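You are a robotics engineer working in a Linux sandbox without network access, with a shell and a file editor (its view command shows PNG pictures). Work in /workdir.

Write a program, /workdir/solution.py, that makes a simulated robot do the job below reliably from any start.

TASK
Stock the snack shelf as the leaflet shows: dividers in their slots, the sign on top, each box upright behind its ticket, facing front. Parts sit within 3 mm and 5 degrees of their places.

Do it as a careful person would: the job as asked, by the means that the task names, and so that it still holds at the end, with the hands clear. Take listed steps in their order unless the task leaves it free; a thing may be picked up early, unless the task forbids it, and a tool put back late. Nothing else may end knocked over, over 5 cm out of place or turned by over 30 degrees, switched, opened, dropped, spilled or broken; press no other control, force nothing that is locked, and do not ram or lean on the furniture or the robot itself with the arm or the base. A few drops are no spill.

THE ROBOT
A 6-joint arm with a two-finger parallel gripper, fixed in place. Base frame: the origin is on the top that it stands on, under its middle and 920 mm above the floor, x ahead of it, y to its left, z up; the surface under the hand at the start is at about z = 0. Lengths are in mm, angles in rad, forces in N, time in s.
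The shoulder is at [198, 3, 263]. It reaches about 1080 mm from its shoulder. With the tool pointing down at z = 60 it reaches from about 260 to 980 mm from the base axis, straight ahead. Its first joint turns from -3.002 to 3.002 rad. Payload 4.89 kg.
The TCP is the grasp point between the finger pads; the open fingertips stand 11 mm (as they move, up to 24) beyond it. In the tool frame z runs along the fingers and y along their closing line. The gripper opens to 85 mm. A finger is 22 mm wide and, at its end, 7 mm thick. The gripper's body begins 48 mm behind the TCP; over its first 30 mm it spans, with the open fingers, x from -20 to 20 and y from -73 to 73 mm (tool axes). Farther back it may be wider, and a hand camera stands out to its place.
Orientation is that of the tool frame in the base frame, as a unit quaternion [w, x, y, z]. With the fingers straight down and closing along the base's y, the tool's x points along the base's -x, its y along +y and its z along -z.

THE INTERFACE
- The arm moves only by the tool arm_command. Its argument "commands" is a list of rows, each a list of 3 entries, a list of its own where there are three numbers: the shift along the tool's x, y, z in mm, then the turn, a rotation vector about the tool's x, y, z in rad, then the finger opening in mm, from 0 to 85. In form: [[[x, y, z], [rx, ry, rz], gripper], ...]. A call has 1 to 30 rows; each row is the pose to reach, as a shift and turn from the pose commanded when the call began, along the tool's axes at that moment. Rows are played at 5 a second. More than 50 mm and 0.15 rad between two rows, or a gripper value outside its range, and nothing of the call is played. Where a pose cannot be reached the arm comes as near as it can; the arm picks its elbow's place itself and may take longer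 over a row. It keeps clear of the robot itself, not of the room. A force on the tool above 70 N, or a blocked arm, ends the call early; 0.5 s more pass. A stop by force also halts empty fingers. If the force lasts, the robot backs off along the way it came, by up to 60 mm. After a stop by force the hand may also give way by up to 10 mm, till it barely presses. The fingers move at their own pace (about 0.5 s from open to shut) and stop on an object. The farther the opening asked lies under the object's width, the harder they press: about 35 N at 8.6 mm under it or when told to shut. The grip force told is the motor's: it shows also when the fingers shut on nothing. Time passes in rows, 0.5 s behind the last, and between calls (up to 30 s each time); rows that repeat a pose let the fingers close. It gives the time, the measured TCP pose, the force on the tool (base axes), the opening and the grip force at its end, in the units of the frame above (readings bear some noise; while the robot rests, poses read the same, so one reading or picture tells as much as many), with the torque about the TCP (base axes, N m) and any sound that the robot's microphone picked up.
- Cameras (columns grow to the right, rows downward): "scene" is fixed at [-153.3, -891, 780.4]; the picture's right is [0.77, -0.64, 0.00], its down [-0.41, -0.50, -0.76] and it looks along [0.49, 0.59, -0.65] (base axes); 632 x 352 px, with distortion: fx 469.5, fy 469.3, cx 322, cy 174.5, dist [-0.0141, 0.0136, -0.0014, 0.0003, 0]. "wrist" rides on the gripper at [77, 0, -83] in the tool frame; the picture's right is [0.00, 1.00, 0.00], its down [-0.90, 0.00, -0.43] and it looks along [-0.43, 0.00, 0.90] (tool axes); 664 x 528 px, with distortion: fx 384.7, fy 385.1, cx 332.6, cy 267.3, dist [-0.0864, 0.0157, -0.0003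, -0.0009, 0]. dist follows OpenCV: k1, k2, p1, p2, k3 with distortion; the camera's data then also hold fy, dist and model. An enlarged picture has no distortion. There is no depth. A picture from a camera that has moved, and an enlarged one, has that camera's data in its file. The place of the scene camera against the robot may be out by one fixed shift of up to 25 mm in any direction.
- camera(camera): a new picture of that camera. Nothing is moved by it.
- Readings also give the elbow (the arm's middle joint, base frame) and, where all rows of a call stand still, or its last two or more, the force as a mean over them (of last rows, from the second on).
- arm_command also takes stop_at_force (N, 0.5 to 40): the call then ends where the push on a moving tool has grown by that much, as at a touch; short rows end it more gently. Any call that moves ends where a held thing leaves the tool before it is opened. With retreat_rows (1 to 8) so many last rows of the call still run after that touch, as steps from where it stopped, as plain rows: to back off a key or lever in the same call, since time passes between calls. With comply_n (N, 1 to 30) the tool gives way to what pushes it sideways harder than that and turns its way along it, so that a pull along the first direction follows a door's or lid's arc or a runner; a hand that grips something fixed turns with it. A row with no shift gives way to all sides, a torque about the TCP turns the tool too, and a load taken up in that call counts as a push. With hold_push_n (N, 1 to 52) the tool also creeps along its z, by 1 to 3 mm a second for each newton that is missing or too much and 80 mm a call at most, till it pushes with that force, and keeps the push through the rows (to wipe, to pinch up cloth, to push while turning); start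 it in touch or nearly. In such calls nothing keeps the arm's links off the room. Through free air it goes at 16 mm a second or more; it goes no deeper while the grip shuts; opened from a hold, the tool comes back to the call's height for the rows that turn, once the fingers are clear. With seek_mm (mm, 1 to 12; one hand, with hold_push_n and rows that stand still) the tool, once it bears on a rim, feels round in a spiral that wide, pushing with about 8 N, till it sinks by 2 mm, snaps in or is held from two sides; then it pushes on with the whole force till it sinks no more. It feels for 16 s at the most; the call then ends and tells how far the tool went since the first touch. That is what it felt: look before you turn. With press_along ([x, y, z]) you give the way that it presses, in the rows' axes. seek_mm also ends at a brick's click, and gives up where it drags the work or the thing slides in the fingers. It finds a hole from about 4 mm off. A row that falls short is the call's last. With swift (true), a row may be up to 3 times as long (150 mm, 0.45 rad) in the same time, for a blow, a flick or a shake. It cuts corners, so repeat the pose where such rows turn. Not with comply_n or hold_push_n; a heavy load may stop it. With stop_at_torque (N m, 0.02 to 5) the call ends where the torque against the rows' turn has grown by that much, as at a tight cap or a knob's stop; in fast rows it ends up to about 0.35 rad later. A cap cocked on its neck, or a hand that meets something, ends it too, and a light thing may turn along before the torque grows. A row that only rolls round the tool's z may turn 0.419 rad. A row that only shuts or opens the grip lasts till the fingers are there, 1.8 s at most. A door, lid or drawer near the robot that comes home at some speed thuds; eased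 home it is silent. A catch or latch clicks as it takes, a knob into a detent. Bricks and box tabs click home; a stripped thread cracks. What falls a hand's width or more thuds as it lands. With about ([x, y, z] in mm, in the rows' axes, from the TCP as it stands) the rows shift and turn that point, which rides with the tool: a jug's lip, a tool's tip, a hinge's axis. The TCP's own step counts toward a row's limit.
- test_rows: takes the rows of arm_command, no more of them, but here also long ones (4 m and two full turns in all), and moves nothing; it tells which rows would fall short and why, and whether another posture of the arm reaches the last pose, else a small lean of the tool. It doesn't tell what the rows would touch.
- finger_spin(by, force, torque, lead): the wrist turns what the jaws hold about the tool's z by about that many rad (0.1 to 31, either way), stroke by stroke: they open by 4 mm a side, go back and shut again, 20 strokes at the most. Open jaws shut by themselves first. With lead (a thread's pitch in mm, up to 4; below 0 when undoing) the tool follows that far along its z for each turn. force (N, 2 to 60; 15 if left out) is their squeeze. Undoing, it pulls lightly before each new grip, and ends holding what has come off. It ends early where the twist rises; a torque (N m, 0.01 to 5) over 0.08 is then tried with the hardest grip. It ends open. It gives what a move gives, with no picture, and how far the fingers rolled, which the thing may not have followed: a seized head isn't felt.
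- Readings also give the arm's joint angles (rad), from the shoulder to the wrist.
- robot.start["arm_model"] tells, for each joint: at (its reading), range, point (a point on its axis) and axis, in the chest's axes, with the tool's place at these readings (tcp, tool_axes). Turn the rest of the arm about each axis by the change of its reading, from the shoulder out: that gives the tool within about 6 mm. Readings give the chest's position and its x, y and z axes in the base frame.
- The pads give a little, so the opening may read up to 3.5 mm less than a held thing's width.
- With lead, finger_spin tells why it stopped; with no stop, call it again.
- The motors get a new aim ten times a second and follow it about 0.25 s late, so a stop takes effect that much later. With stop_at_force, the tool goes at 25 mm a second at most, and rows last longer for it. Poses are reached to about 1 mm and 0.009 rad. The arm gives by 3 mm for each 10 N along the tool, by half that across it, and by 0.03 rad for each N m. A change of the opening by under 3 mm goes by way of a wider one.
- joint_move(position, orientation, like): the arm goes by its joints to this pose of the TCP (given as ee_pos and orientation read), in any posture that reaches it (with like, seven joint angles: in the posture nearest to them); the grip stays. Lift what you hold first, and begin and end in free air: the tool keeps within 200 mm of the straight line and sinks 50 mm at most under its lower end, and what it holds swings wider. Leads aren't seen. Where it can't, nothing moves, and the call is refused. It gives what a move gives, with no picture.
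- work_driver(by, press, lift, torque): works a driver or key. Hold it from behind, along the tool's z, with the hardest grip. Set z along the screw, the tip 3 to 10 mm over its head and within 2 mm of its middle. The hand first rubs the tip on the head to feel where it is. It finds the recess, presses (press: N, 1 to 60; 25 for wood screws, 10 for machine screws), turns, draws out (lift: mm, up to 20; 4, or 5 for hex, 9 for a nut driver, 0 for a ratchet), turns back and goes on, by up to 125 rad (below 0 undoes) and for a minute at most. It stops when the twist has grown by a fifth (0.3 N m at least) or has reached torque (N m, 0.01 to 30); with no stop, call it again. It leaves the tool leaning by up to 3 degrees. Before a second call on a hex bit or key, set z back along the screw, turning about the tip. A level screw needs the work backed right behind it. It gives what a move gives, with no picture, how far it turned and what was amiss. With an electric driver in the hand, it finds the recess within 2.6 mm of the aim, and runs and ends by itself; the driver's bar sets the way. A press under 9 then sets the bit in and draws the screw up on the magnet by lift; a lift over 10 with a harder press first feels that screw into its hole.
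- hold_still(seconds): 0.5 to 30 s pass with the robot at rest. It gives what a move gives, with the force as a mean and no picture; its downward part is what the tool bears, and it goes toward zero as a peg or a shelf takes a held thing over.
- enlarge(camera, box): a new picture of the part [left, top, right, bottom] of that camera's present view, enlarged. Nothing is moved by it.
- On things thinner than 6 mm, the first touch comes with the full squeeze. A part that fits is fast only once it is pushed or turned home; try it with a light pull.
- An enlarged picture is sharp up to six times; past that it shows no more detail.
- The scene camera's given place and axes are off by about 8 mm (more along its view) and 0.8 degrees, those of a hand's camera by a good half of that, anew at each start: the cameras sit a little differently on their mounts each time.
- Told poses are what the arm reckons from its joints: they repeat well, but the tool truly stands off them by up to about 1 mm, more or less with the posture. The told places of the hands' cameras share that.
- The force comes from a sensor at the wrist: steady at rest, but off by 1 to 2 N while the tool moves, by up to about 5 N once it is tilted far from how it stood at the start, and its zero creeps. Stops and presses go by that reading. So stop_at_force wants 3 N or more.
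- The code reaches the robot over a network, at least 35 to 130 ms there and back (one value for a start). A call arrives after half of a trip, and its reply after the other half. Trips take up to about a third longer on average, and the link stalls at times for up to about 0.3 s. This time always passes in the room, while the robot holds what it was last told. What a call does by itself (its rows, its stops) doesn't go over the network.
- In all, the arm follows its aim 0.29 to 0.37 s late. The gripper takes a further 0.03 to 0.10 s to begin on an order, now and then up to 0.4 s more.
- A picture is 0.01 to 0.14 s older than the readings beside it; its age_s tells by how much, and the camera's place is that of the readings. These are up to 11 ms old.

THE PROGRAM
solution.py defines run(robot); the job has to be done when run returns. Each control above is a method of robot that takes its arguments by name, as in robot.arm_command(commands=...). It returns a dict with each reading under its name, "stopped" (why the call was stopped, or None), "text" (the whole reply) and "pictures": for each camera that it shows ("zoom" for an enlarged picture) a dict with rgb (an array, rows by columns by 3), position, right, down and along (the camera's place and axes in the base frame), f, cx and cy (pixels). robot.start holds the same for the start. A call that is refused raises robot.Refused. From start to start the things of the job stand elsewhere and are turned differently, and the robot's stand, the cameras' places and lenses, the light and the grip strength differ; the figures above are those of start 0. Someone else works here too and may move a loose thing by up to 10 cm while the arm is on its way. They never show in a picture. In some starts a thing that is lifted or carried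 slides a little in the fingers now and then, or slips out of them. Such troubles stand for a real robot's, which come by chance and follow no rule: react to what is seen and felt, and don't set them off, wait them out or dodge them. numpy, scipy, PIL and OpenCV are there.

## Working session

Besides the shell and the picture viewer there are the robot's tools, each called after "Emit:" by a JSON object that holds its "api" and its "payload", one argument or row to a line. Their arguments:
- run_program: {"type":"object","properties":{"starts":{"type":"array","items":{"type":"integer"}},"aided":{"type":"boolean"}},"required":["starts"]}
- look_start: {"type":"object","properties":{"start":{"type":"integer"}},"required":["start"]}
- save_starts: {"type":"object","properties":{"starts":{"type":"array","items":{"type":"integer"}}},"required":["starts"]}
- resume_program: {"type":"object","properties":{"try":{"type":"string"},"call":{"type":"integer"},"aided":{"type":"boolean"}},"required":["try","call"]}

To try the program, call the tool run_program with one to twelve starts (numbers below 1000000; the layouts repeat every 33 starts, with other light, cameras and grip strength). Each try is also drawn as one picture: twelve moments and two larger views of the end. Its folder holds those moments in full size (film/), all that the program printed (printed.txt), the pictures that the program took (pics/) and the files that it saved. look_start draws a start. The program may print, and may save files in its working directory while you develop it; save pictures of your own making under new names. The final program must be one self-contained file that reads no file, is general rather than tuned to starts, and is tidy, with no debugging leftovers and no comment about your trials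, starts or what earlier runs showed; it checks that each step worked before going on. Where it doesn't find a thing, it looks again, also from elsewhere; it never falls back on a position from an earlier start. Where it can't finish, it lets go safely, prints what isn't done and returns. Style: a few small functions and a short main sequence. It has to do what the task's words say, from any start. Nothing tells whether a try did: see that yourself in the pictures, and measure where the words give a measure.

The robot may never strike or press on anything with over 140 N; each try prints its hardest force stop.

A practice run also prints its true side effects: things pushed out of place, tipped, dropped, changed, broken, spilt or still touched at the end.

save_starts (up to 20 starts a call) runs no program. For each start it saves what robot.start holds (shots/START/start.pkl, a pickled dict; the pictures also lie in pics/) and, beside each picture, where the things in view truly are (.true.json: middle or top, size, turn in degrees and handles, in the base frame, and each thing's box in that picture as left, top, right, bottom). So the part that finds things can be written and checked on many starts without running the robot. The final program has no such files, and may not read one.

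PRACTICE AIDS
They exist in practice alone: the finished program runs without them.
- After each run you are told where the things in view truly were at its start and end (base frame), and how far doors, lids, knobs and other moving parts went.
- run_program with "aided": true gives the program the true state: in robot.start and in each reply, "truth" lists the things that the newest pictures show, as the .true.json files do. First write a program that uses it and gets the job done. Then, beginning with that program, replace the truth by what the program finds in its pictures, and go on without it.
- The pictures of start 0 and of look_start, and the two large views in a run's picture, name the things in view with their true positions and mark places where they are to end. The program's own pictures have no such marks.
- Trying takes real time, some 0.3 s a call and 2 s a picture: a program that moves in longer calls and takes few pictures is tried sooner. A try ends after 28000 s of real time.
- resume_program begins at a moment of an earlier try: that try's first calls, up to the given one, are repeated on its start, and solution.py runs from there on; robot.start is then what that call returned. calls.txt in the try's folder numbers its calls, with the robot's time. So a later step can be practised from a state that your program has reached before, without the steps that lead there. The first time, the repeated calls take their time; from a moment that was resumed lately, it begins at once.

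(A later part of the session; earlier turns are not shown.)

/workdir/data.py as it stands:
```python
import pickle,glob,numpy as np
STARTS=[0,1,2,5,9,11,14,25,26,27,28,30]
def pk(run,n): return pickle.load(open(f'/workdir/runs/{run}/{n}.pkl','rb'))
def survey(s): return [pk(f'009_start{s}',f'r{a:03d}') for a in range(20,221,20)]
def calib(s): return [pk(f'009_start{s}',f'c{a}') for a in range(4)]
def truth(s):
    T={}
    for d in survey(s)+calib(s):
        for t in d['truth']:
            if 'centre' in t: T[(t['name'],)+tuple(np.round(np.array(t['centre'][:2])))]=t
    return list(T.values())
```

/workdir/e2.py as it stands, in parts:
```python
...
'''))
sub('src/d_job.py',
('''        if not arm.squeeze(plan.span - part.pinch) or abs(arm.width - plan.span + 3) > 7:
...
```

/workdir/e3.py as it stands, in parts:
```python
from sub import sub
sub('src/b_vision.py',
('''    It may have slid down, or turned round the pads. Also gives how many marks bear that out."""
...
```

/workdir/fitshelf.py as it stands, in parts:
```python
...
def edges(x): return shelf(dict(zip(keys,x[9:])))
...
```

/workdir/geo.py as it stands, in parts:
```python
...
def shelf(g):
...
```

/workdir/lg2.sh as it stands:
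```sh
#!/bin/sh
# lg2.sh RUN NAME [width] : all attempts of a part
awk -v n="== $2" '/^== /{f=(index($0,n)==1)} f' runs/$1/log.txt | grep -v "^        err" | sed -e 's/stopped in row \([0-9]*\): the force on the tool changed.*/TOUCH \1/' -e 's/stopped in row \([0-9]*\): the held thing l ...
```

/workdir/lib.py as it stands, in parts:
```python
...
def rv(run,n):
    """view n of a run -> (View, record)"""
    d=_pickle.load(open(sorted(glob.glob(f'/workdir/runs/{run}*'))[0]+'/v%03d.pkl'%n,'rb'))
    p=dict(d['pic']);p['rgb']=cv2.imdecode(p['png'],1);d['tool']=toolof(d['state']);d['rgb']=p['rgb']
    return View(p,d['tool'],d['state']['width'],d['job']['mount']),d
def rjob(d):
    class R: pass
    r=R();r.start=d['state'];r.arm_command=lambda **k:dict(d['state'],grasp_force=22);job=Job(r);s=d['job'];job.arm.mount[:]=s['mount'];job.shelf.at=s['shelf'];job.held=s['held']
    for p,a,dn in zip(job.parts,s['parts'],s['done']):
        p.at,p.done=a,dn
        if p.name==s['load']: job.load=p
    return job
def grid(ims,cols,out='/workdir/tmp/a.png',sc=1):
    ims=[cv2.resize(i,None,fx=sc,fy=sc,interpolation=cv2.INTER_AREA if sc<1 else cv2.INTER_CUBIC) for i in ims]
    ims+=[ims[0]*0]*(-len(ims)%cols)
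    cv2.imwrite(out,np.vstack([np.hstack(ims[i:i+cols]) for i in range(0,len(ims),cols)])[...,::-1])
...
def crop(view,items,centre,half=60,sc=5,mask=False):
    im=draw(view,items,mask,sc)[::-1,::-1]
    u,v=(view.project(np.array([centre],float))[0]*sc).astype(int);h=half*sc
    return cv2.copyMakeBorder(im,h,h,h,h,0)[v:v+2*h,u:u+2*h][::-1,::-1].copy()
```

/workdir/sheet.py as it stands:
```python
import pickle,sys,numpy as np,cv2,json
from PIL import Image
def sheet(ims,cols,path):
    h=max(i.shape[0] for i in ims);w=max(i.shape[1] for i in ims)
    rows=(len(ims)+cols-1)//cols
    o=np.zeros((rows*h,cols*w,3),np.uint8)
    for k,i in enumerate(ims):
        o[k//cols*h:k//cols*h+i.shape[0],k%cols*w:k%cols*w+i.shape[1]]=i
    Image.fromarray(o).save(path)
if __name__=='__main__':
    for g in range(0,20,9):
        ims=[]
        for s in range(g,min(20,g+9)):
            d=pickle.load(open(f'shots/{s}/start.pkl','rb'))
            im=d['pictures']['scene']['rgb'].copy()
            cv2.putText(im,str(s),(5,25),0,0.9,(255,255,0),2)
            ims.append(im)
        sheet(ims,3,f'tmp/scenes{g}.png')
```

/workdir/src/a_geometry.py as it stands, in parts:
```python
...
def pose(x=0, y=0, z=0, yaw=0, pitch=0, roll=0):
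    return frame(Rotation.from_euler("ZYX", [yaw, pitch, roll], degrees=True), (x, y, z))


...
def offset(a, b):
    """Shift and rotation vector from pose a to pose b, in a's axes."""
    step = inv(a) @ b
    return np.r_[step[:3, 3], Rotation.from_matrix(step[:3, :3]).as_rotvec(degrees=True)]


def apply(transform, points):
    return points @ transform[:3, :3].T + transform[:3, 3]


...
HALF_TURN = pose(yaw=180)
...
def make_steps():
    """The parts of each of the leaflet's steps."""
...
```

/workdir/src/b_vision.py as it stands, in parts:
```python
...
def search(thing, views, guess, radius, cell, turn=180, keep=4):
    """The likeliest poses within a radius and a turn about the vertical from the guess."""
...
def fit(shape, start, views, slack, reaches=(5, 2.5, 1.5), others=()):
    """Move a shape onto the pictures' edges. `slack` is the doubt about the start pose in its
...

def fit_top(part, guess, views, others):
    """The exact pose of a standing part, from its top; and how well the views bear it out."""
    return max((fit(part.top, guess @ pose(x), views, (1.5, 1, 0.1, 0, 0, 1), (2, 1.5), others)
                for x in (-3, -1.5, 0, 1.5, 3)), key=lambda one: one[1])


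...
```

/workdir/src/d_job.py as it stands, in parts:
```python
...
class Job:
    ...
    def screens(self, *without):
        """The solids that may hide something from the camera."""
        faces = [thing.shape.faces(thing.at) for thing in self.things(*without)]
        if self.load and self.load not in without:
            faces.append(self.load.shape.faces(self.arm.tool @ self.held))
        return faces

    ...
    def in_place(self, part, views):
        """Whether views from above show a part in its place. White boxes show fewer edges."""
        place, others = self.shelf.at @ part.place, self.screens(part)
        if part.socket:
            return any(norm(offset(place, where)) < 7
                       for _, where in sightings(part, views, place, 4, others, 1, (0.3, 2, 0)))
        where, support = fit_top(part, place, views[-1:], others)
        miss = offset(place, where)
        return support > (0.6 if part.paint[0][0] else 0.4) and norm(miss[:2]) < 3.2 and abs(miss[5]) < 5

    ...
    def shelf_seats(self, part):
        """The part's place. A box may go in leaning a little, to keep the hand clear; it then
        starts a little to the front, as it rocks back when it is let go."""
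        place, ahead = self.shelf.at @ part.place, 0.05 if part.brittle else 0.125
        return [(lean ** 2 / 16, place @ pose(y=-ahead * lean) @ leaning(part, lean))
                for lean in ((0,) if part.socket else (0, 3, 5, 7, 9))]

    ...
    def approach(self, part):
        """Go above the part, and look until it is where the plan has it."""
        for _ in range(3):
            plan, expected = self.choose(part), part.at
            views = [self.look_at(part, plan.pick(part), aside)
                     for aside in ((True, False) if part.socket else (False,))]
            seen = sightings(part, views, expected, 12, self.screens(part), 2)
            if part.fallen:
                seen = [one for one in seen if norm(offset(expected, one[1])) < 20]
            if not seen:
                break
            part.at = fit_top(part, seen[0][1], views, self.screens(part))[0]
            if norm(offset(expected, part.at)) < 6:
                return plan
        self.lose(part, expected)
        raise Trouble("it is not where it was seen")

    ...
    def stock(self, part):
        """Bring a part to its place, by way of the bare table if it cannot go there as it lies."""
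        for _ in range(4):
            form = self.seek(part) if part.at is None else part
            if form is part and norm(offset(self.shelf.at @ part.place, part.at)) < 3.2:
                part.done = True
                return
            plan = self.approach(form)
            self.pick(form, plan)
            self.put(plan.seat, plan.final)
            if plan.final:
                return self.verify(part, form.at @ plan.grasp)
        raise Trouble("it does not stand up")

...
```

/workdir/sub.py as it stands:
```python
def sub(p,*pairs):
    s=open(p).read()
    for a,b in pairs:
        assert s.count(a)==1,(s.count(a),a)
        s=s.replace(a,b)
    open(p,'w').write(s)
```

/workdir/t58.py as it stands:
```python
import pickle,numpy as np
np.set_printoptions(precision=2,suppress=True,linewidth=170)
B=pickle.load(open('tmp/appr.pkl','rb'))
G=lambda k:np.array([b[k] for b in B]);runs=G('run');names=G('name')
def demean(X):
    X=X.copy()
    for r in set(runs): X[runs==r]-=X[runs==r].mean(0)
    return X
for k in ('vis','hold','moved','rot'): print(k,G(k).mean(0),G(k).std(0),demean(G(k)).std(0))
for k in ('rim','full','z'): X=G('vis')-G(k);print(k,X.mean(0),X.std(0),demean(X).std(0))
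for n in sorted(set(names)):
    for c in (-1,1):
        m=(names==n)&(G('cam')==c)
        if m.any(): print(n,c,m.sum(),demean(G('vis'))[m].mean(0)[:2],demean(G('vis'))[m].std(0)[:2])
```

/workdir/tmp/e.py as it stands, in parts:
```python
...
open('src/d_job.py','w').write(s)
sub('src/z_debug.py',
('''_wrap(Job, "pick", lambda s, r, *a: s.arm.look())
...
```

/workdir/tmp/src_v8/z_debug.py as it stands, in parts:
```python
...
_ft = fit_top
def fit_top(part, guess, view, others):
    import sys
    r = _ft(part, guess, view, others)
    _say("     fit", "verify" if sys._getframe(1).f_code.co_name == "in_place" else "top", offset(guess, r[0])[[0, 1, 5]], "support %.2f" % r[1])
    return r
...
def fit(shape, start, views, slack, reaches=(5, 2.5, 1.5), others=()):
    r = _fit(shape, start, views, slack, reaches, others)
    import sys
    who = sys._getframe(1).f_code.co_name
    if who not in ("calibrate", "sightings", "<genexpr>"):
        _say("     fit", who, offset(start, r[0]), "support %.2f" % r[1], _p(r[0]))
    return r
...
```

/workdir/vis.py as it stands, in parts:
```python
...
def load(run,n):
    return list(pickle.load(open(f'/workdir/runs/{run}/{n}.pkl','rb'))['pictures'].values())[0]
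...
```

```bash
cd /workdir; cat > t59.py <<'E'
import pickle,numpy as np
np.set_printoptions(precision=1,suppress=True,linewidth=170)
B=pickle.load(open('tmp/budget.pkl','rb'))
for nm in ('wafers','cocoa','gummies'):
  for pre in (('061','063'),('064',)):
    R=[b for b in B if b['name']==nm and b['run'][:3] in pre]
    print(nm,pre,'final y',np.array([b['final'][1] for b in R]),'\n   ver y',np.array([b['ver'][1] for b in R]),'%.2f'%np.mean([b['ver'][1] for b in R]),'\n   belief y',np.array([b['low_belief'][1] for b in R]))
E
python3 t59.py; ./lg2.sh 064_start151 "fig rolls" 150 | grep -v "test:" | sed -n '24,34p'; ./lg2.sh 064_start133 "wafers" 150 | grep -v "test:" | sed -n '5,32p'
```

```text
wafers ('061', '063') final y [ 0.9  0.1  0.1 -0.7  1.3 -0.7 -0.1  0.4  0.8 -0.7  0.6  1.2 -1.1  0.6  0.7  0.2 -0.5] 
   ver y [ 0.3  0.7 -0.   0.5  0.5  0.4 -0.6  0.5  0.8  0.6  0.   0.4 -0.1 -0.4 -0.  -0.4 -0.1] 0.19 
   belief y [-0.5 -0.8 -1.4 -0.8 -0.4 -0.5 -1.7 -0.9 -1.4 -0.4 -1.1 -1.5 -0.8 -1.4 -0.9 -1.3 -1. ]
wafers ('064',) final y [ 2.2 -0.1  2.6  0.5  0.6  0.6  0.7 -0.4  0.9  0.2 -0.2  1. ] 
   ver y [ 1.   0.9  2.2  0.6  1.3  1.   0.4  0.3  0.5  0.4  0.4 -0.3] 0.73 
   belief y [-0.3 -0.3  0.5 -0.5  0.  -0.7 -0.6 -1.1 -0.7 -0.5 -0.4 -1. ]
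cocoa ('061', '063') final y [ 0.8 -0.4 -0.6 -0.8  0.1 -1.4  0.6  0.4  0.6  2.3 -0.1  1.   1.5  0.1 -0.5  1.   0.1  1.4] 
   ver y [ 0.1  1.3  0.5  0.3  0.9 -0.2  0.3  0.3  0.7  1.1  0.7  1.1  1.4  0.7 -0.1  1.4  1.2  1.3] 0.72 
   belief y [-1.  -1.3 -1.8 -1.4 -1.8 -1.2 -1.3 -0.7 -1.2 -0.8 -0.2 -0.8 -0.5 -0.9 -1.5 -1.5 -1.1  0.2]
cocoa ('064',) final y [ 1.1  0.8  0.6 -0.3  0.4 -0.3  0.4 -0.2  0.8 -0.5 -0.5 -0.2] 
   ver y [ 0.3  0.7  0.2  0.1  0.6  0.8  0.4  0.6  1.2  1.  -0.1  0.2] 0.50 
   belief y [-1.4 -0.9 -2.1 -1.8  0.1 -0.8 -1.5 -1.5 -0.6 -1.  -1.  -1.2]
gummies ('061', '063') final y [-2.2 -1.1 -2.5 -1.4 -0.4 -0.2  0.5  0.5 -1.7 -1.7 -0.7 -0.4 -0.9  0.2 -0.9 -1.3 -0.2] 
   ver y [-1.5  0.2 -0.9 -0.6 -0.3 -0.2  0.6  0.7 -1.7 -1.  -0.8 -1.1 -0.1 -0.3 -0.6 -1.3 -0.1] -0.51 
   belief y [-1.6 -0.9 -0.7 -0.8 -0.1 -0.5 -0.1 -1.1 -1.2 -1.2 -1.3 -0.9 -0.2 -1.1 -1.3 -0.6 -0.7]
gummies ('064',) final y [-0.8 -1.2 -0.3 -0.2 -1.  -0.5 -1.2 -1.6 -1.5 -2.4 -1.3] 
   ver y [-0.9 -0.2  0.1 -0.6  0.  -0.6 -0.3 -1.  -0.4 -0.6 -1.4] -0.55 
   belief y [-0.9 -0.7 -0.7 -0.8 -1.8 -1.1 -0.7 -1.2 -1.  -1.3 -1.3]
 held truth - belief [-0.2 -0.2 0.6] -93.0 6
 TRUTH fig roll box [320.0, -50.0, 162.0] -94.0 -> [319.0, -49.0, 60.0] -93.0 6
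 fit check_hold [0.1 0.6 0.5] marks 9
!! TROUBLE fig rolls it left the fingers
 #462 n=3 t=668 [316.7, -48.7, 79.8] F [-0.2, 0.0, 0.3] w 40.0 0.4 
 #463 n=7 t=670 [316.4, -48.4, 139.9] F [-0.2, 0.0, -0.2] w 40.0 0.1 
== fig rolls None real 1173 cpu 67
 #466 n=25 t=676 [366.9, 156.3, 270.5] F [-0.6, 0.1, -0.2] w 40.0 0.1 
 #467 n=16 t=680 [368.9, 258.2, 340.1] F [-0.5, 0.1, 0.4] w 40.0 0.1 
 #468 joint n=0 t=686 [368.7, 258.2, 340.2] F [-0.3, -0.3, 0.3] w 40.0 0.1 
 #471 n=24 t=691 [326.4, -125.9, 338.7] F [-0.2, 0.3, -0.2] w 84.8 0.0 
 plan flip True cost 12.0 span 30 lean 9 tilt 0 tip [ 0. 0. -28.] final True at (-2.4 493.9 99.9 | -71.4)
 #297 n=14 t=428 [-2.0, 494.4, 169.1] F [2.3, -0.2, -0.2] w 60.2 0.1 
 #298 view 55
 fit sightings [-1.3 -1.2 -0.2] 0.87 [-1.3 -1.2 -0.2] 0.87
 fit top [ 0.3 0.2 -0.2] support 0.91
 #299 n=2 t=429 [-3.6, 494.4, 168.9] F [1.5, 0.6, -0.5] w 43.2 0.0 
 #300 n=16 t=433 [-3.9, 494.9, 95.5] F [1.3, 0.3, -0.4] w 43.2 0.0 
 #301 n=3 t=435 [-3.9, 495.0, 95.7] F [0.6, 0.0, 0.2] w 28.8 0.2 LEFT 3
 SQUEEZE 28.8 28.8 0.2 LEFT 3
 #302 n=3 t=437 [-3.9, 495.0, 95.7] F [0.7, 0.0, 0.4] w 43.5 0.1 
 #303 n=3 t=438 [-3.9, 495.0, 95.7] F [0.4, 0.1, 0.2] w 27.5 0.0 
 SQUEEZE 27.8 27.5 0.0 None
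 #304 n=3 t=440 [-3.9, 495.0, 95.7] F [0.8, 0.5, 0.4] w 43.5 0.1 
 #305 n=3 t=441 [-3.9, 495.0, 95.7] F [0.8, 0.5, 0.4] w 27.2 1.0 
 SQUEEZE 26.8 27.2 1.0 None
 #306 view 56
 held truth - belief [ 1.2 -0.7 -0.1] -72.0 0
 #307 n=5 t=443 [-3.7, 495.0, 121.0] F [1.4, 0.1, -0.6] w 27.2 1.0 
 #309 n=15 t=447 [237.3, 240.3, 302.9] F [1.8, 0.8, -0.3] w 27.2 0.8 
 #310 view 57
 held truth - belief [ 0.1 -0.4 -0.9] -49.0 9
 TRUTH wafer box [-3.0, 494.0, 52.0] -72.0 -> [243.0, 244.0, 259.0] -49.0 9
 fit check_hold [-0. 0. -0.] marks 150
 fit track_shelf [-0.2 -0. -0. 0. 0. -0.1] support 0.69 (277.4 186.5 0.1 | -49.4)
 #311 n=19 t=452 [238.3, 241.6, 221.1] F [1.4, -0.2, 0.0] w 27.2 0.6 
 #312 n=15 t=456 [238.1, 241.0, 172.7] F [1.8, 0.4, 0.5] w 27.2 0.6 
 #313 view 58
 held truth - belief [ 0.2 -1.1 -0.7] -49.0 9
```

```bash
cd /workdir; cat > t60.py <<'E'
from lib import *
import pickle,os,re
sup=[]
for f in glob.glob('runs/06[134]_*/log.txt'):
    name=None
    for l in open(f):
        if l.startswith('== '): name=l[3:8]
        m=re.search(r'fit verify .*support (\S+)',l)
        if m: sup.append((float(m.group(1)),name))
print(sorted(sup)[:25])
# null: displaced hypotheses
B=pickle.load(open('tmp/budget.pkl','rb'));rng=np.random.default_rng(0);N=[]
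for b in B[::3]:
    v,d=rv(b['run'],b['n']+1);job=rjob(d);p=next(q for q in job.parts if q.name==b['name']);place=job.shelf.at@p.place
    for M in (pose(y=7),pose(y=-7),pose(x=8),pose(x=-8),pose(z=-12),HALF_TURN):
        w,s=fit_top(p,place@M,[v],job.screens(p));m=offset(place@M,w)
        N.append((round(s,2),b['name'],offset(np.eye(4),M).round(0)[[0,1,2,5]].tolist()) if norm(m[:2])<3.2 else (0,'',0))
print(sorted(N,reverse=True)[:25]);print(np.percentile([n[0] for n in N],[50,75,90,95]))
E
python3 t60.py | sed 's/np.float64//g'
```

```text
[(0.29, 'gummi'), (0.45, 'almon'), (0.59, 'gummi'), (0.65, 'gummi'), (0.68, 'wafer'), (0.69, 'almon'), (0.69, 'wafer'), (0.7, 'almon'), (0.7, 'gummi'), (0.72, 'almon'), (0.72, 'oats '), (0.73, 'almon'), (0.75, 'gummi'), (0.76, 'almon'), (0.77, 'gummi'), (0.78, 'almon'), (0.78, 'mints'), (0.79, 'almon'), (0.79, 'gummi'), (0.8, 'fig r'), (0.8, 'gummi'), (0.8, 'oats '), (0.81, 'gummi'), (0.81, 'gummi'), (0.81, 'oats ')]
[((0.96), 'almonds', [0.0, 0.0, 0.0, 180.0]), ((0.95), 'almonds', [0.0, 0.0, 0.0, 180.0]), ((0.95), 'almonds', [0.0, 0.0, 0.0, 180.0]), ((0.95), 'almonds', [0.0, 0.0, 0.0, 180.0]), ((0.92), 'almonds', [0.0, 0.0, 0.0, 180.0]), ((0.92), 'almonds', [0.0, 0.0, 0.0, 180.0]), ((0.92), 'almonds', [0.0, 0.0, 0.0, 180.0]), ((0.9), 'almonds', [0.0, 0.0, 0.0, 180.0]), ((0.88), 'almonds', [-8.0, 0.0, 0.0, 0.0]), ((0.87), 'almonds', [-8.0, 0.0, 0.0, 0.0]), ((0.85), 'mints', [0.0, 0.0, -12.0, 0.0]), ((0.85), 'almonds', [-8.0, 0.0, 0.0, 0.0]), ((0.84), 'mints', [0.0, 0.0, -12.0, 0.0]), ((0.84), 'almonds', [-8.0, 0.0, 0.0, 0.0]), ((0.83), 'mints', [0.0, 0.0, -12.0, 0.0]), ((0.83), 'mints', [-8.0, 0.0, 0.0, 0.0]), ((0.83), 'fig rolls', [-8.0, 0.0, 0.0, 0.0]), ((0.83), 'almonds', [-8.0, 0.0, 0.0, 0.0]), ((0.82), 'wafers', [0.0, 0.0, 0.0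, 180.0]), ((0.82), 'wafers', [0.0, 0.0, 0.0, 180.0]), ((0.82), 'pretzels', [0.0, 0.0, 0.0, 180.0]), ((0.82), 'pretzels', [-8.0, 0.0, 0.0, 0.0]), ((0.82), 'mints', [0.0, 0.0, 0.0, 180.0]), ((0.82), 'fig rolls', [0.0, 0.0, 0.0, 180.0]), ((0.82), 'cocoa', [0.0, 0.0, 0.0, 180.0])]
[0.39 0.75 0.81 0.82]
```

```bash
cd /workdir; cat >> t58.py <<'E'
print('---')
for k,X in (('top',G('vis')),('full',G('vis')-G('full')),('rim',G('vis')-G('rim'))):
    print(k,np.sqrt((X**2).mean(0)),[(abs(X[:,0])>t).sum() for t in (1.2,1.5,1.8,2.1)],np.sort(X[:,0])[[0,1,2,-3,-2,-1]])
X=G('vis')-G('full')
for i in np.argsort(-abs(X[:,0]))[:12]: print(runs[i],B[i]['n'],names[i],B[i]['cam'],G('vis')[i],X[i],B[i]['true'])
E
python3 t58.py | sed -n '/---/,$p'
```

```text
---
top [0.89 0.64 0.26] [np.int64(43), np.int64(22), np.int64(9), np.int64(5)] [-3.19 -1.4  -1.37  2.26  2.52  2.58]
full [0.8  0.66 0.27] [np.int64(35), np.int64(11), np.int64(4), np.int64(1)] [-2.79 -1.65 -1.54  1.87  1.89  2.09]
rim [0.9  0.68 0.27] [np.int64(48), np.int64(21), np.int64(11), np.int64(6)] [-2.95 -1.55 -1.44  2.33  2.6   2.67]
063_start132 89 wafers 1.0 [-3.19  0.32 -0.11] [-2.79  0.61 -0.11] [374. 246.  52.]
063_start142 60 cocoa 1.0 [ 2.52  0.36 -0.1 ] [ 2.09  0.33 -0.1 ] [ 430. -391.   56.]
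063_start142 90 fig rolls 1.0 [ 2.26 -0.25 -0.76] [ 1.89 -0.15 -0.77] [ 359. -276.   41.]
063_start138 80 mints -1.0 [ 2.03 -0.52  0.26] [ 1.87 -0.62  0.27] [331. 345.  39.]
064_start133 75 gummies 1.0 [ 1.8  -0.42 -0.1 ] [ 1.72 -0.3  -0.11] [-53. 459.  34.]
064_start161 80 mints -1.0 [1.69 0.18 0.27] [ 1.66 -0.06  0.27] [346. 350.  39.]
063_start141 50 pretzels -1.0 [0.01 0.86 0.13] [-1.65  0.4   0.13] [374. 465.  54.]
063_start141 80 mints -1.0 [ 1.68  1.87 -0.17] [ 1.64  1.89 -0.18] [307. 348.  39.]
063_start137 50 pretzels -1.0 [-1.03  0.09  0.3 ] [-1.54 -0.27  0.3 ] [460. 410.  54.]
061_start102 60 cocoa -1.0 [-0.37 -0.13  0.19] [-1.52 -0.22  0.19] [ 417. -497.   56.]
064_start161 50 pretzels -1.0 [ 1.64 -0.19  0.09] [ 1.51 -0.17  0.1 ] [404. 472.  54.]
063_start137 90 fig rolls 1.0 [ 1.64  0.   -0.23] [ 1.5   0.15 -0.24] [ 352. -297.   41.]
```

```bash
cd /workdir; cat > t61.py <<'E'
from lib import *
import pickle
B=pickle.load(open('tmp/appr.pkl','rb'));ims=[]
for run,n in (('063_start132',89),('063_start142',60),('063_start142',90),('063_start138',80)):
    b=next(b for b in B if b['run']==run and b['n']==n);v,d=rv(run,n);p=next(q for q in sum(make_steps(),[]) if q.name==b['name'])
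    ims.append(crop(v,[(p.outline,b['at'])],b['at'][:3,3],half=110,sc=3))
grid(ims,2)
E
python3 t61.py
```

```text
(no output)
```

View /workdir/tmp/a.png

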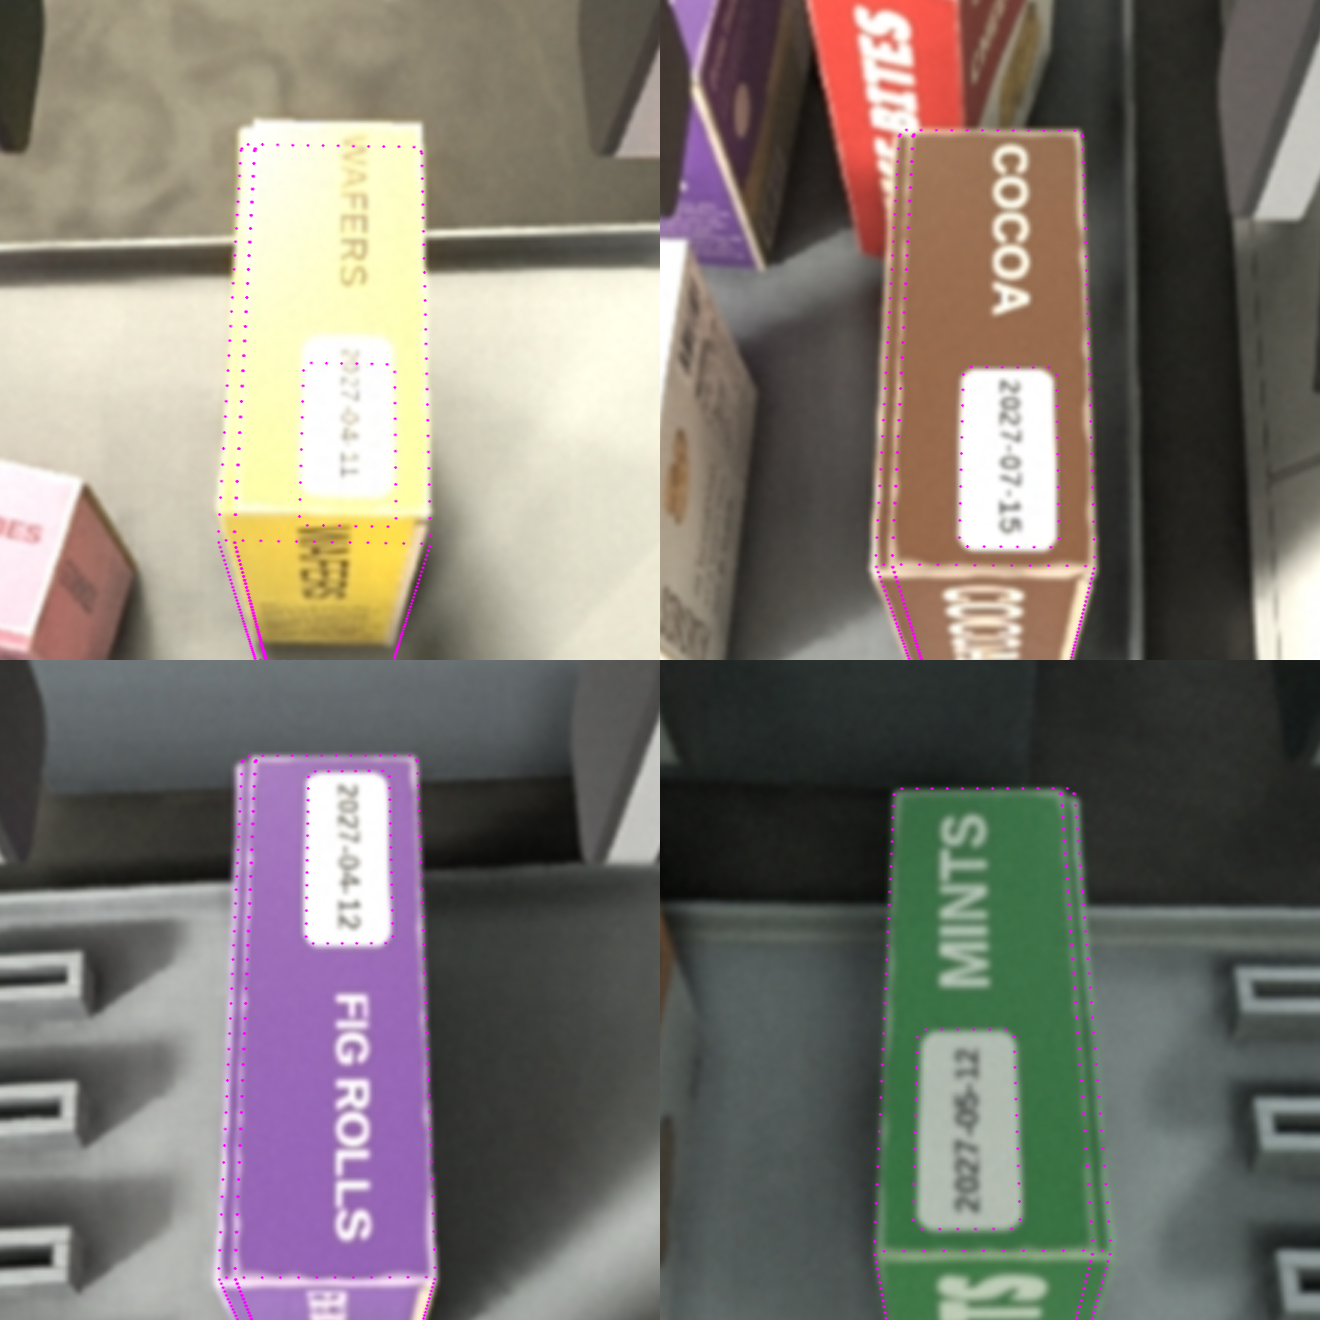

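```bash
cd /workdir; grep -A4 "view 89$" runs/063_start132/log.txt | cut -c1-150; cat > t61.py <<'E'
from lib import *
import pickle
B=pickle.load(open('tmp/appr.pkl','rb'));ims=[]
for run,n in (('063_start132',89),):
    b=next(b for b in B if b['run']==run and b['n']==n);v,d=rv(run,n);job=rjob(d);p=next(q for q in job.parts if q.name==b['name'])
    for x in np.arange(-6,6.1,1.5):
        w,s=fit(p.top,b['at']@pose(x),[v],(1.5,1,.1,0,0,1),(2,1.5),job.screens(p));print(x,offset(b['at'],w),s)
    print(offset(b['at'],p.at))
E
python3 t61.py
```

```text
   #350 view 89
     fit sightings [ 6.2  0.7 -0.2] 0.41 [-1.1  0.1 -2.9] 0.39
     fit top [-3.4 -0.1 -0.2] support 0.56
   #351 arm_c n=2 t=517 [373.3, 243.0, 171.8] F [-0.4, 0.3, -0.1] w 43.7 0.1  
        err [0.1 0.1 0. ] [-0. -2.  3.] dz
-6.0 [-4.02  0.01  0.02  0.    0.   -0.1 ] 0.7634979660791
-4.5 [-3.97  0.01  0.02  0.    0.   -0.1 ] 0.7653736043153222
-3.0 [-3.94  0.01  0.03  0.    0.   -0.09] 0.7567166080425872
-1.5 [-1.41 -0.    0.01  0.    0.   -0.07] 0.5889616313176436
0.0 [-1.26 -0.02  0.02  0.    0.   -0.11] 0.5954214882187835
1.5 [ 1.78  0.02  0.02  0.    0.   -0.05] 0.5536144078602465
3.0 [ 1.99 -0.02  0.02 -0.    0.   -0.11] 0.5578779502926452
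4.5 [ 5.21  0.    0.01 -0.    0.   -0.1 ] 0.5260697962600154
6.0 [ 7.31  0.01  0.01 -0.    0.   -0.13] 0.5198362029746679
[-2.8  -0.68 -0.05  0.   -0.    0.45]
```

```bash
cd /workdir; cat > e4.py <<'E'
from sub import sub
sub('src/b_vision.py',
('''    """The exact pose of a standing part, from its top; and how well the views bear it out."""
    return max((fit(part.top, guess @ pose(x), views, (1.5, 1, 0.1, 0, 0, 1), (2, 1.5), others)
                for x in (-3, -1.5, 0, 1.5, 3)), key=lambda one: one[1])
''','''    """The exact pose of a standing part, found from its top first; and how well the views bear
    out that top. The print on a box can mislead along its width."""
    reach, settings = 3 if part.socket else 7.5, (views, (1.5, 1, 0.1, 0, 0, 1), (2, 1.5), others)
    where, support = max((fit(part.top, guess @ pose(x), *settings)
                          for x in np.arange(-reach, reach + 1, 1.5)), key=lambda one: one[1])
    return fit(part.outline, where, *settings)[0], support
'''))
sub('src/d_job.py',
('''        """Whether views from above show a part in its place. White boxes show fewer edges."""''','''        """Whether views from above show a part in its place."""'''),
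('''support > (0.6 if part.paint[0][0] else 0.4) and''','''support > 0.45 and'''),
('''part.at)) < 3.2:
                part.done''','''part.at)) < 5:
                part.done'''),
('''        starts a little to the front, as it rocks back when it is let go."""
        place, ahead = self.shelf.at @ part.place, 0.05 if part.brittle else 0.125
''','''        starts a little to the front, as it rocks back when it is let go. A low one rocks less,
        and a brittle one must not touch the lip."""
        place, ahead = self.shelf.at @ part.place, 0.05 if part.brittle or part.size[2] < 64 else 0.125
'''))
sub('src/z_debug.py',('"sightings", "<genexpr>")','"sightings", "<genexpr>", "fit_top")'))
E
python3 e4.py; cat > t62.py <<'E'
from lib import *
import pickle
B=pickle.load(open('tmp/appr.pkl','rb'));E=[];t0=time.time()
for b in B:
    v,d=rv(b['run'],b['n']);job=rjob(d);p=next(q for q in job.parts if q.name==b['name'])
    w,s=fit_top(p,b['at'],[v],job.screens(p));e=((b['true']-apply(w,np.array([0,0,-p.size[2]/2])))@w[:3,:3])*b['cam'];E.append(e)
    if abs(e[0])>1.8 or abs(offset(b['at'],w)[0])>1.6: print(b['run'],b['n'],b['name'],b['vis'],e,s)
E=np.array(E);print(E.mean(0),E.std(0),(time.time()-t0)/len(B))
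V=[]
for b in pickle.load(open('tmp/budget.pkl','rb')):
    v,d=rv(b['run'],b['n']+1);job=rjob(d);p=next(q for q in job.parts if q.name==b['name']);place=job.shelf.at@p.place
    w,s=fit_top(p,place,[v],job.screens(p));e=offset(place,w);V.append(e[:2]-b['final'])
    if norm(e[:2])>2.6 or s<.6: print('ver',b['run'],b['n'],b['name'],b['final'],e[:2],s)
print(np.mean(V,0),np.std(V,0))
E
python3 t62.py
```

```text
063_start132 89 wafers [-3.19  0.32 -0.11] [ 0.77  0.23 -0.14] 0.7653736043153222
063_start137 60 cocoa [0.96 0.22 0.15] [-0.83 -0.    0.16] 0.9267005142963001
063_start138 80 mints [ 2.03 -0.52  0.26] [ 1.8  -0.7   0.29] 0.9184492477289189
063_start141 60 cocoa [2.58 0.17 0.18] [ 0.79 -0.    0.19] 0.8930390334287555
063_start142 60 cocoa [ 2.52  0.36 -0.1 ] [ 2.12  0.33 -0.11] 0.9293515495589233
063_start142 90 fig rolls [ 2.26 -0.25 -0.76] [ 1.89 -0.14 -0.76] 0.9412263741979673
064_start144 60 cocoa [2.19 0.76 0.07] [0.37 0.54 0.07] 0.9267287538837917
[0.15 0.06 0.13] [0.77 0.66 0.25] 0.1249720410825649
ver 064_start144 98 almonds [-1.4  -0.36] [-5.97 -0.55] 0.7481678417014175
ver 064_start159 98 almonds [ 0.19 -1.55] [ 6.18 -0.5 ] 0.5532992113790822
ver 064_start160 78 gummies [ 1.09 -2.45] [ 1.21 -2.75] 0.5922716840994007
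[0.29 0.06] [0.84 0.66]
```

```bash
cd /workdir; cat > e5.py <<'E'
from sub import sub
sub('src/b_vision.py',
('''def fit_top(part, guess, views, others):
    """The exact pose of a standing part, found from its top first; and how well the views bear
    out that top. The print on a box can mislead along its width."""
    reach, settings = 3 if part.socket else 7.5, (views, (1.5, 1, 0.1, 0, 0, 1), (2, 1.5), others)
''','''def fit_top(part, guess, views, others, reach=3):
    """The exact pose of a standing part, sought so far along its width from the guess; and how
    well the views bear out its top."""
    settings = views, (1.5, 1, 0.1, 0, 0, 1), (2, 1.5), others
'''))
sub('src/d_job.py',
('''views, self.screens(part))[0]
''','''views, self.screens(part), 3 if part.socket else 7.5)[0]
'''))
sub('src/z_debug.py',('''def fit_top(part, guess, view, others):''','''def fit_top(part, guess, view, others, reach=3):'''),('_ft(part, guess, view, others)','_ft(part, guess, view, others, reach)'))
E
python3 e5.py; ./build.sh; ./lg2.sh 064_start144 "back divider 1" 150 | grep -v "test:" | sed -n '12,32p';  ./lg2.sh 064_start144 "back divider 3" 150 | grep -v "test:" | sed -n '12,40p'
```

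```text
1377 solution.py
 #55 n=20 t=92 [287.5, -217.7, 54.7] F [-0.1, -1.4, 1.0] w 13.7 0.0 
 #56 n=3 t=94 [287.5, -217.2, 54.7] F [0.1, -0.7, 0.6] w 4.0 33.2 
 #57 n=5 t=95 [287.5, -217.0, 79.8] F [0.0, 0.0, 0.0] w 4.0 32.8 
 #59 n=16 t=99 [357.6, 133.4, 177.3] F [0.4, -0.8, 0.7] w 4.0 33.2 
 #60 view 16
 fit track_shelf [ 0.1 -0.2 0.1 -0. -0. 0. ] support 0.79 (339.9 29.5 1.1 | -90.4)
 #61 n=8 t=102 [357.6, 133.2, 150.0] F [0.1, -1.2, 0.8] w 4.0 32.9 
 #62 n=21 t=104 [357.9, 132.9, 137.8] F [0.3, -0.8, 1.6] w 4.0 33.2 TOUCH 8
 SEEK the tool went since the first touch: [-0.7, 3.1, -1.2]
 #63 n=10 t=121 [356.5, 136.4, 136.3] F [-1.2, -1.4, 9.6] w 4.0 33.3 
 #64 n=2 t=122 [356.5, 136.1, 136.4] F [-0.1, -1.7, 3.5] w 4.0 33.1 
 #65 n=9 t=124 [356.6, 136.5, 136.5] F [0.3, -1.8, 0.2] w 4.0 33.2 TOUCH 4
 #66 n=2 t=125 [356.7, 136.1, 138.6] F [0.0, -1.9, -0.3] w 4.0 33.2 
 TUG True
 lower miss [-0.6 2.8 22.7 0.1 -0.1 -0.4] True
 #67 n=3 t=126 [356.7, 136.1, 138.5] F [0.2, -1.1, 0.2] w 14.0 0.1 
 #68 n=6 t=128 [357.1, 136.2, 193.4] F [-0.2, -1.1, -0.1] w 14.0 0.0 
 #70 n=2 t=130 [357.4, 133.0, 190.6] F [0.0, -1.4, 0.2] w 60.5 0.1 
 #71 view 17
 fit verify [ 1. -0.4 0.7] 0.83 [ 1.1 -0.4 0.7] 0.83
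 in_place True
 #105 n=5 t=174 [246.8, 377.6, 77.4] F [0.4, -0.5, -0.8] w 4.0 33.6 
 #107 n=18 t=178 [359.0, -21.7, 174.9] F [0.3, -0.8, 0.1] w 4.0 32.7 
 #108 view 24
 held truth - belief [ -0.8 -0.3 -14.5] -90.0 0
 fit track_shelf [ 0.1 -0.1 0.2 0. 0. -0. ] support 0.80 (340.1 29.5 1.2 | -90.4)
 #109 n=8 t=180 [360.7, -22.4, 148.2] F [0.3, -0.5, 0.1] w 4.0 33.7 
 #110 n=22 t=183 [360.7, -21.7, 127.1] F [0.5, -0.8, 0.4] w 4.0 33.6 TOUCH 12
 SEEK the tool went since the first touch: [0.3, -3.1, -0.4]
 #111 n=10 t=201 [360.9, -24.6, 126.7] F [0.0, 6.0, 5.5] w 4.4 33.9 
 #112 n=2 t=202 [360.9, -24.6, 126.7] F [1.2, 6.5, 3.0] w 4.4 33.1 
 #113 n=9 t=204 [361.4, -21.6, 126.7] F [1.0, -1.5, -0.7] w 4.0 33.3 
 #114 n=2 t=206 [361.1, -23.7, 128.6] F [2.1, 2.4, -0.8] w 4.0 33.6 
 TUG False
 SEEK the tool went since the first touch: [1.5, -1.5, -0.4]
 #115 n=10 t=223 [362.5, -25.0, 126.3] F [-6.8, 9.1, 5.4] w 4.4 33.3 
 #116 n=2 t=224 [362.5, -25.2, 126.4] F [-5.4, 9.1, 2.5] w 4.4 32.7 
 #117 n=9 t=226 [362.6, -24.5, 126.5] F [-3.7, 2.5, 0.0] w 4.0 33.2 TOUCH 4
 #118 n=2 t=227 [362.6, -24.5, 127.0] F [-6.3, 2.3, -2.8] w 4.0 33.5 
 TUG True
 lower miss [ 2.5 -2.6 13.4 1. 3.3 -0.1] True
 #119 n=3 t=229 [362.5, -24.3, 127.0] F [0.3, -0.5, -0.8] w 14.0 0.1 
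 #120 n=6 t=230 [364.2, -25.0, 183.0] F [1.0, -0.1, -0.6] w 14.0 0.0 
 #122 n=2 t=232 [360.2, -22.2, 188.2] F [0.5, -0.4, -0.6] w 60.1 0.1 
 #123 view 25
 fit verify [ 0.3 -0.4 0.4] 0.75 [ 0.3 -0.4 0.4] 0.75
 in_place True
```

```bash
cd /workdir; ./lg2.sh 064_start146 gummies 170 | sed -n '108,400p' | grep -v "zoom\|view [0-9]*$\|test:" | cut -c1-170 | head -90
```

```text
 held truth - belief [ 0.2 -6.9 5.7] -85.0 60
 TRUTH gummy box [543.0, 75.0, 42.0] -85.0 -> [542.0, 77.0, 68.0] -85.0 60
 fit check_hold [ 22. -35.9 22.6] marks 1
 #440 n=6 t=684 [538.5, 111.7, 91.3] F [-1.9, 2.2, 1.0] w 28.0 0.8 
 #441 n=15 t=688 [539.6, 110.9, 42.0] F [-1.7, 2.2, 0.8] w 28.0 1.0 TOUCH 15
 held truth - belief [ 1. -6.2 8.5] -85.0 62
 TRUTH gummy box [542.0, 77.0, 68.0] -85.0 -> [543.0, 76.0, 39.0] -85.0 62
 fit check_hold [ 6.7 -32.7 15.2] marks 0
 lower miss [0.6 0.5 0.5 0.1 0.2 0.1] True
 #443 n=3 t=689 [539.6, 110.9, 42.0] F [-1.7, 2.8, 1.3] w 40.0 0.1 
 #444 n=6 t=691 [539.4, 111.1, 97.7] F [-2.1, 2.2, 1.3] w 40.0 0.1 
 #445 n=6 t=693 [539.6, 111.4, 157.3] F [-2.3, 2.5, 1.2] w 40.0 0.1 
== gummies (541.4 84.0 60.0 | -85.3) real 1268 cpu 68
 #448 n=25 t=700 [415.1, 231.0, 294.3] F [0.7, 0.0, -0.3] w 40.0 0.1 
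 #449 n=9 t=702 [368.8, 259.0, 340.4] F [-0.6, 0.0, 0.8] w 40.0 0.0 
 #450 joint n=0 t=707 [368.8, 259.0, 340.7] F [0.3, 0.0, 0.0] w 40.0 0.1 
 plan flip True cost 7.5 span 30 lean 7 tilt 0 tip [ 0. 0. -36.] final True at (541.4 84.0 60.0 | -85.3)
 #454 n=10 t=710 [542.4, 83.4, 147.0] F [0.0, 0.0, 0.6] w 59.9 0.1 
 TRUTH gummy box [543.0, 76.0, 39.0] -85.0 -> [544.0, 58.0, 27.0] -175.0 90
 fit sightings
!! TROUBLE gummies it is not where it was seen
 #456 n=7 t=713 [541.9, 83.7, 207.2] F [0.0, 0.1, 0.2] w 59.9 0.0 
== gummies None real 1496 cpu 77
 #549 n=16 t=848 [368.6, 258.3, 338.9] F [0.5, -0.1, 0.3] w 59.9 0.0 
 #550 joint n=0 t=853 [368.3, 258.0, 339.1] F [-0.9, -0.1, 0.5] w 59.9 0.0 
 #553 n=25 t=859 [428.0, 11.5, 340.4] F [-0.5, 0.9, 0.9] w 84.8 0.0 
 #554 n=3 t=861 [426.4, -9.7, 340.3] F [-0.7, 1.3, 1.1] w 84.8 0.1 
 #557 n=5 t=862 [585.7, 14.7, 339.0] F [-0.8, 1.1, 1.6] w 84.8 0.1 
 #560 n=7 t=865 [550.4, 232.0, 339.3] F [-0.4, 0.6, 0.5] w 84.8 0.0 
 #563 n=5 t=867 [392.4, 207.4, 339.7] F [0.1, 1.1, 1.1] w 84.8 0.1 
 cands r 220 1.00 (60, 30, 54) (544.3 56.6 53.5 | -85.3) t1; 0.89 (60, 30, 54) (544.3 56.6 53.5 | 94.7) t1; 0.68 (54, 30, 60) (544.7 53.3 55.8 | -85.8) t6; 0.68 (54, 30, 
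 #566 n=7 t=871 [426.5, -30.8, 340.2] F [-0.4, 1.0, 1.1] w 84.8 0.1 
 #570 n=5 t=873 [584.7, -14.3, 339.2] F [-0.5, 0.4, -0.1] w 84.8 0.0 
 #574 n=7 t=876 [561.6, 204.9, 340.4] F [-0.7, 1.0, 0.8] w 84.8 0.0 
 #578 n=5 t=878 [402.8, 187.2, 339.6] F [-0.4, 0.7, 1.3] w 84.8 0.0 
 cands r 40 0.82 (60, 30, 54) (544.0 56.7 53.7 | -85.6) t0; 0.76 (60, 30, 54) (544.0 56.7 53.7 | 94.4) t0; 0.60 (54, 30, 60) (544.1 54.0 54.1 | 95.0) t5; 0.60 (54, 30, 60
 seek found (60, 30, 54) (544.0 56.7 53.7 | -85.6)
 plan flip False cost 8.0 span 30 lean 90 tilt 40 tip [-12.2 0. -32.9] final False at (544.0 56.7 53.7 | -85.6)
 #585 n=14 t=884 [544.5, 54.3, 146.0] F [0.2, -0.1, -0.4] w 84.8 0.0 
 fit sightings [-1.4 0.6 0.3] 0.48 [-1.2 0.6 0.3] 0.48
 fit top [-0. -0. 0.] support 0.91
 #587 n=2 t=886 [544.8, 55.2, 146.2] F [0.0, -0.4, -0.3] w 44.0 0.0 
 #588 n=23 t=892 [544.5, 55.8, 38.3] F [0.5, -0.9, -0.2] w 44.0 0.0 
 #589 n=3 t=894 [544.5, 55.8, 38.4] F [0.4, -0.7, 0.4] w 26.9 2.1 
 SQUEEZE 27.6 26.9 2.1 None
 #590 n=5 t=895 [544.5, 55.6, 63.2] F [0.7, -0.6, -1.0] w 26.9 2.5 
 #593 n=25 t=898 [543.0, 61.8, 178.7] F [0.4, -0.1, -0.5] w 28.0 0.0 LEFT 8
!! TROUBLE gummies LEFT 8
 #594 n=3 t=899 [543.1, 61.6, 178.7] F [0.2, 0.2, -0.3] w 40.0 0.1 
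 #595 n=7 t=901 [543.0, 61.6, 238.7] F [0.8, 0.5, -0.1] w 40.0 0.1 
== gummies None real 1574 cpu 82
 #597 n=11 t=904 [426.5, -27.1, 340.2] F [0.0, 0.9, 0.5] w 85.1 0.0 
 TRUTH gummy box [544.0, 58.0, 27.0] -175.0 -> [485.0, 95.0, 15.0] 1.0 90
 #600 n=5 t=906 [584.3, -9.1, 338.8] F [-0.7, 1.2, 1.0] w 85.1 0.1 
 #603 n=7 t=909 [559.8, 209.8, 339.5] F [0.4, 1.6, 1.1] w 85.1 0.0 
 #606 n=5 t=911 [400.6, 190.8, 339.9] F [-0.6, 0.9, 0.5] w 85.1 0.0 
 cands r 220 0.79 (60, 54, 30) (486.1 93.7 30.5 | 90.8) t4; 0.66 (60, 54, 30) (486.1 93.7 30.5 | -89.3) t2; 0.48 (60, 30, 54) (493.5 99.7 51.4 | -89.3) t7; 0.44 (60, 30, 
 #609 n=6 t=915 [421.7, 4.9, 339.4] F [-0.3, 1.7, 1.1] w 85.1 0.1 
 #613 n=5 t=917 [580.2, 35.5, 340.6] F [-0.9, 1.0, 0.2] w 85.1 0.0 
 #617 n=7 t=919 [535.7, 251.8, 340.4] F [-0.6, 1.0, 1.1] w 85.1 0.0 
 #621 n=5 t=921 [380.1, 219.5, 339.1] F [-0.3, 1.1, 1.0] w 85.1 0.1 
 cands r 40 0.77 (60, 54, 30) (485.7 94.5 30.2 | -89.3) t1; 0.73 (60, 54, 30) (485.7 94.5 30.2 | 90.7) t1; 0.62 (60, 54, 30) (489.4 91.9 33.1 | 179.3) t7; 0.55 (60, 30, 5
 seek found (60, 54, 30) (485.7 94.5 30.2 | -89.3)
 plan flip False cost 10.7 span 54 lean 90 tilt 40 tip [ -9.2 0. -21.9] final False at (485.7 94.5 30.2 | -89.3)
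 #628 n=16 t=930 [485.4, 90.7, 226.7] F [0.5, 0.1, 0.0] w 85.1 0.1 
 fit sightings [ -0.4 0.8 -179.7] 0.60 [-0.4 0.8 0.3] 0.60
 fit top [-0. 0. 0.] support 0.83
 #630 n=2 t=932 [486.2, 91.8, 226.5] F [0.5, -0.3, -0.4] w 67.2 0.0 
 #631 n=25 t=937 [487.0, 91.2, 107.9] F [0.5, -0.1, 0.1] w 67.2 0.1 
 #632 n=18 t=941 [495.8, 88.9, 68.4] F [0.0, -0.2, -1.0] w 67.2 0.0 stopped in row 13: the arm was blocked (forearm on something outside); the commanded pose is now the m
!! TROUBLE gummies stopped in row 13: the arm was blocked (forearm on something outside); the commanded pose is now the measured one
 #633 n=7 t=943 [495.4, 89.2, 128.6] F [0.8, -0.6, -0.7] w 67.2 0.0 
 #635 n=15 t=947 [416.1, 67.7, 340.1] F [-0.7, 1.2, 0.8] w 85.1 0.0 
END real 1647 cpu 90
```

```bash
cd /workdir; cat g7.py | head -30; python3 g7.py 2>&1 | tail -22 | cut -c1-220
```

```text
import re,glob,sys,collections,numpy as np
N=collections.Counter();D=collections.defaultdict(list)
for f in sorted(glob.glob('runs/*/log.txt')):
    L=open(f).read().split('\n')
    if f[5:8]<'020' or any(l.startswith('TEST') for l in L[:2]): continue
    out=[];name='';depth=None;seen=False;n=0
    for i,l in enumerate(L):
        if l.startswith('== '): name=l[3:].split('(')[0].strip();seen=False
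        m=re.search(r'tilt (\d+) tip \[\s*\S+\s+\S+\s+(\S+?)\s*\]',l)
        if m: depth=-float(m.group(2))+11*np.sin(np.radians(int(m.group(1))));seen=False;n+=1;D['div' if 'div' in name else 'sign' if name=='sign' else 'box'].append(round(depth)) if f[5:8]>='047' else 0
        m=re.search(r'held truth - belief \[(.*?)\]',l)
        if m and depth and not seen:
            z=float(m.group(1).split()[2])
            if z<-2.9: out.append('%s d%.0f s%.0f'%(name[:7],depth,-z));seen=True
        if 'left the tool' in l and '#' in l and ' n=3 ' not in l and depth and re.search(r' w \S+ 0\.[0-2] | w 0.0 ',l): out.append('%s d%.0f OUT'%(name[:7],depth))
    if n>15: N['runs']+=1;N['with']+=bool(out)
    if out: print(f[5:-8],n,*out,sep=' | ')
print(N)
for k,v in D.items(): print(k,sorted(collections.Counter(v).items()))
031_start56 | 22 | front d d28 s4 | front d d32 s4
047_start53 | 19 | cocoa d36 s5
047_start56 | 19 | front d d32 s16 | cocoa d36 s7 | toffee d40 s6
061_start103 | 19 | gummies d36 s7
063_start132 | 19 | front d d20 OUT | pretzel d40 s6
063_start137 | 19 | back di d28 s3 | front d d32 s3 | almonds d40 s6
063_start139 | 19 | cocoa d36 s4 | fig rol d40 s4
063_start140 | 19 | front d d32 s3 | front d d32 s10 | oats d40 s10
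063_start142 | 19 | almonds d40 s3
063_start143 | 19 | back di d28 s16 | front d d32 s9 | wafers d40 s7
063_start153 | 19 | fig rol d40 s15
063_start154 | 21 | front d d32 s4 | oats d40 s4 | toffee d40 s6 | almonds d40 s4 | mints d40 s6
064_start133 | 19 | front d d32 s3 | oats d40 s5
064_start144 | 19 | back di d28 s14 | almonds d40 s6
064_start146 | 22 | front d d28 s4 | gummies d28 s4 | toffee d40 s4 | gummies d40 OUT
064_start156 | 19 | almonds d40 s4
064_start160 | 19 | back di d28 s20 | back di d32 s4
064_start161 | 19 | toffee d40 s7 | almonds d40 s11
Counter({'runs': 66, 'with': 34})
div [(20, 33), (24, 10), (28, 166), (32, 97)]
sign [(46, 38)]
box [(20, 1), (24, 1), (28, 44), (29, 1), (32, 7), (36, 83), (40, 292)]
```

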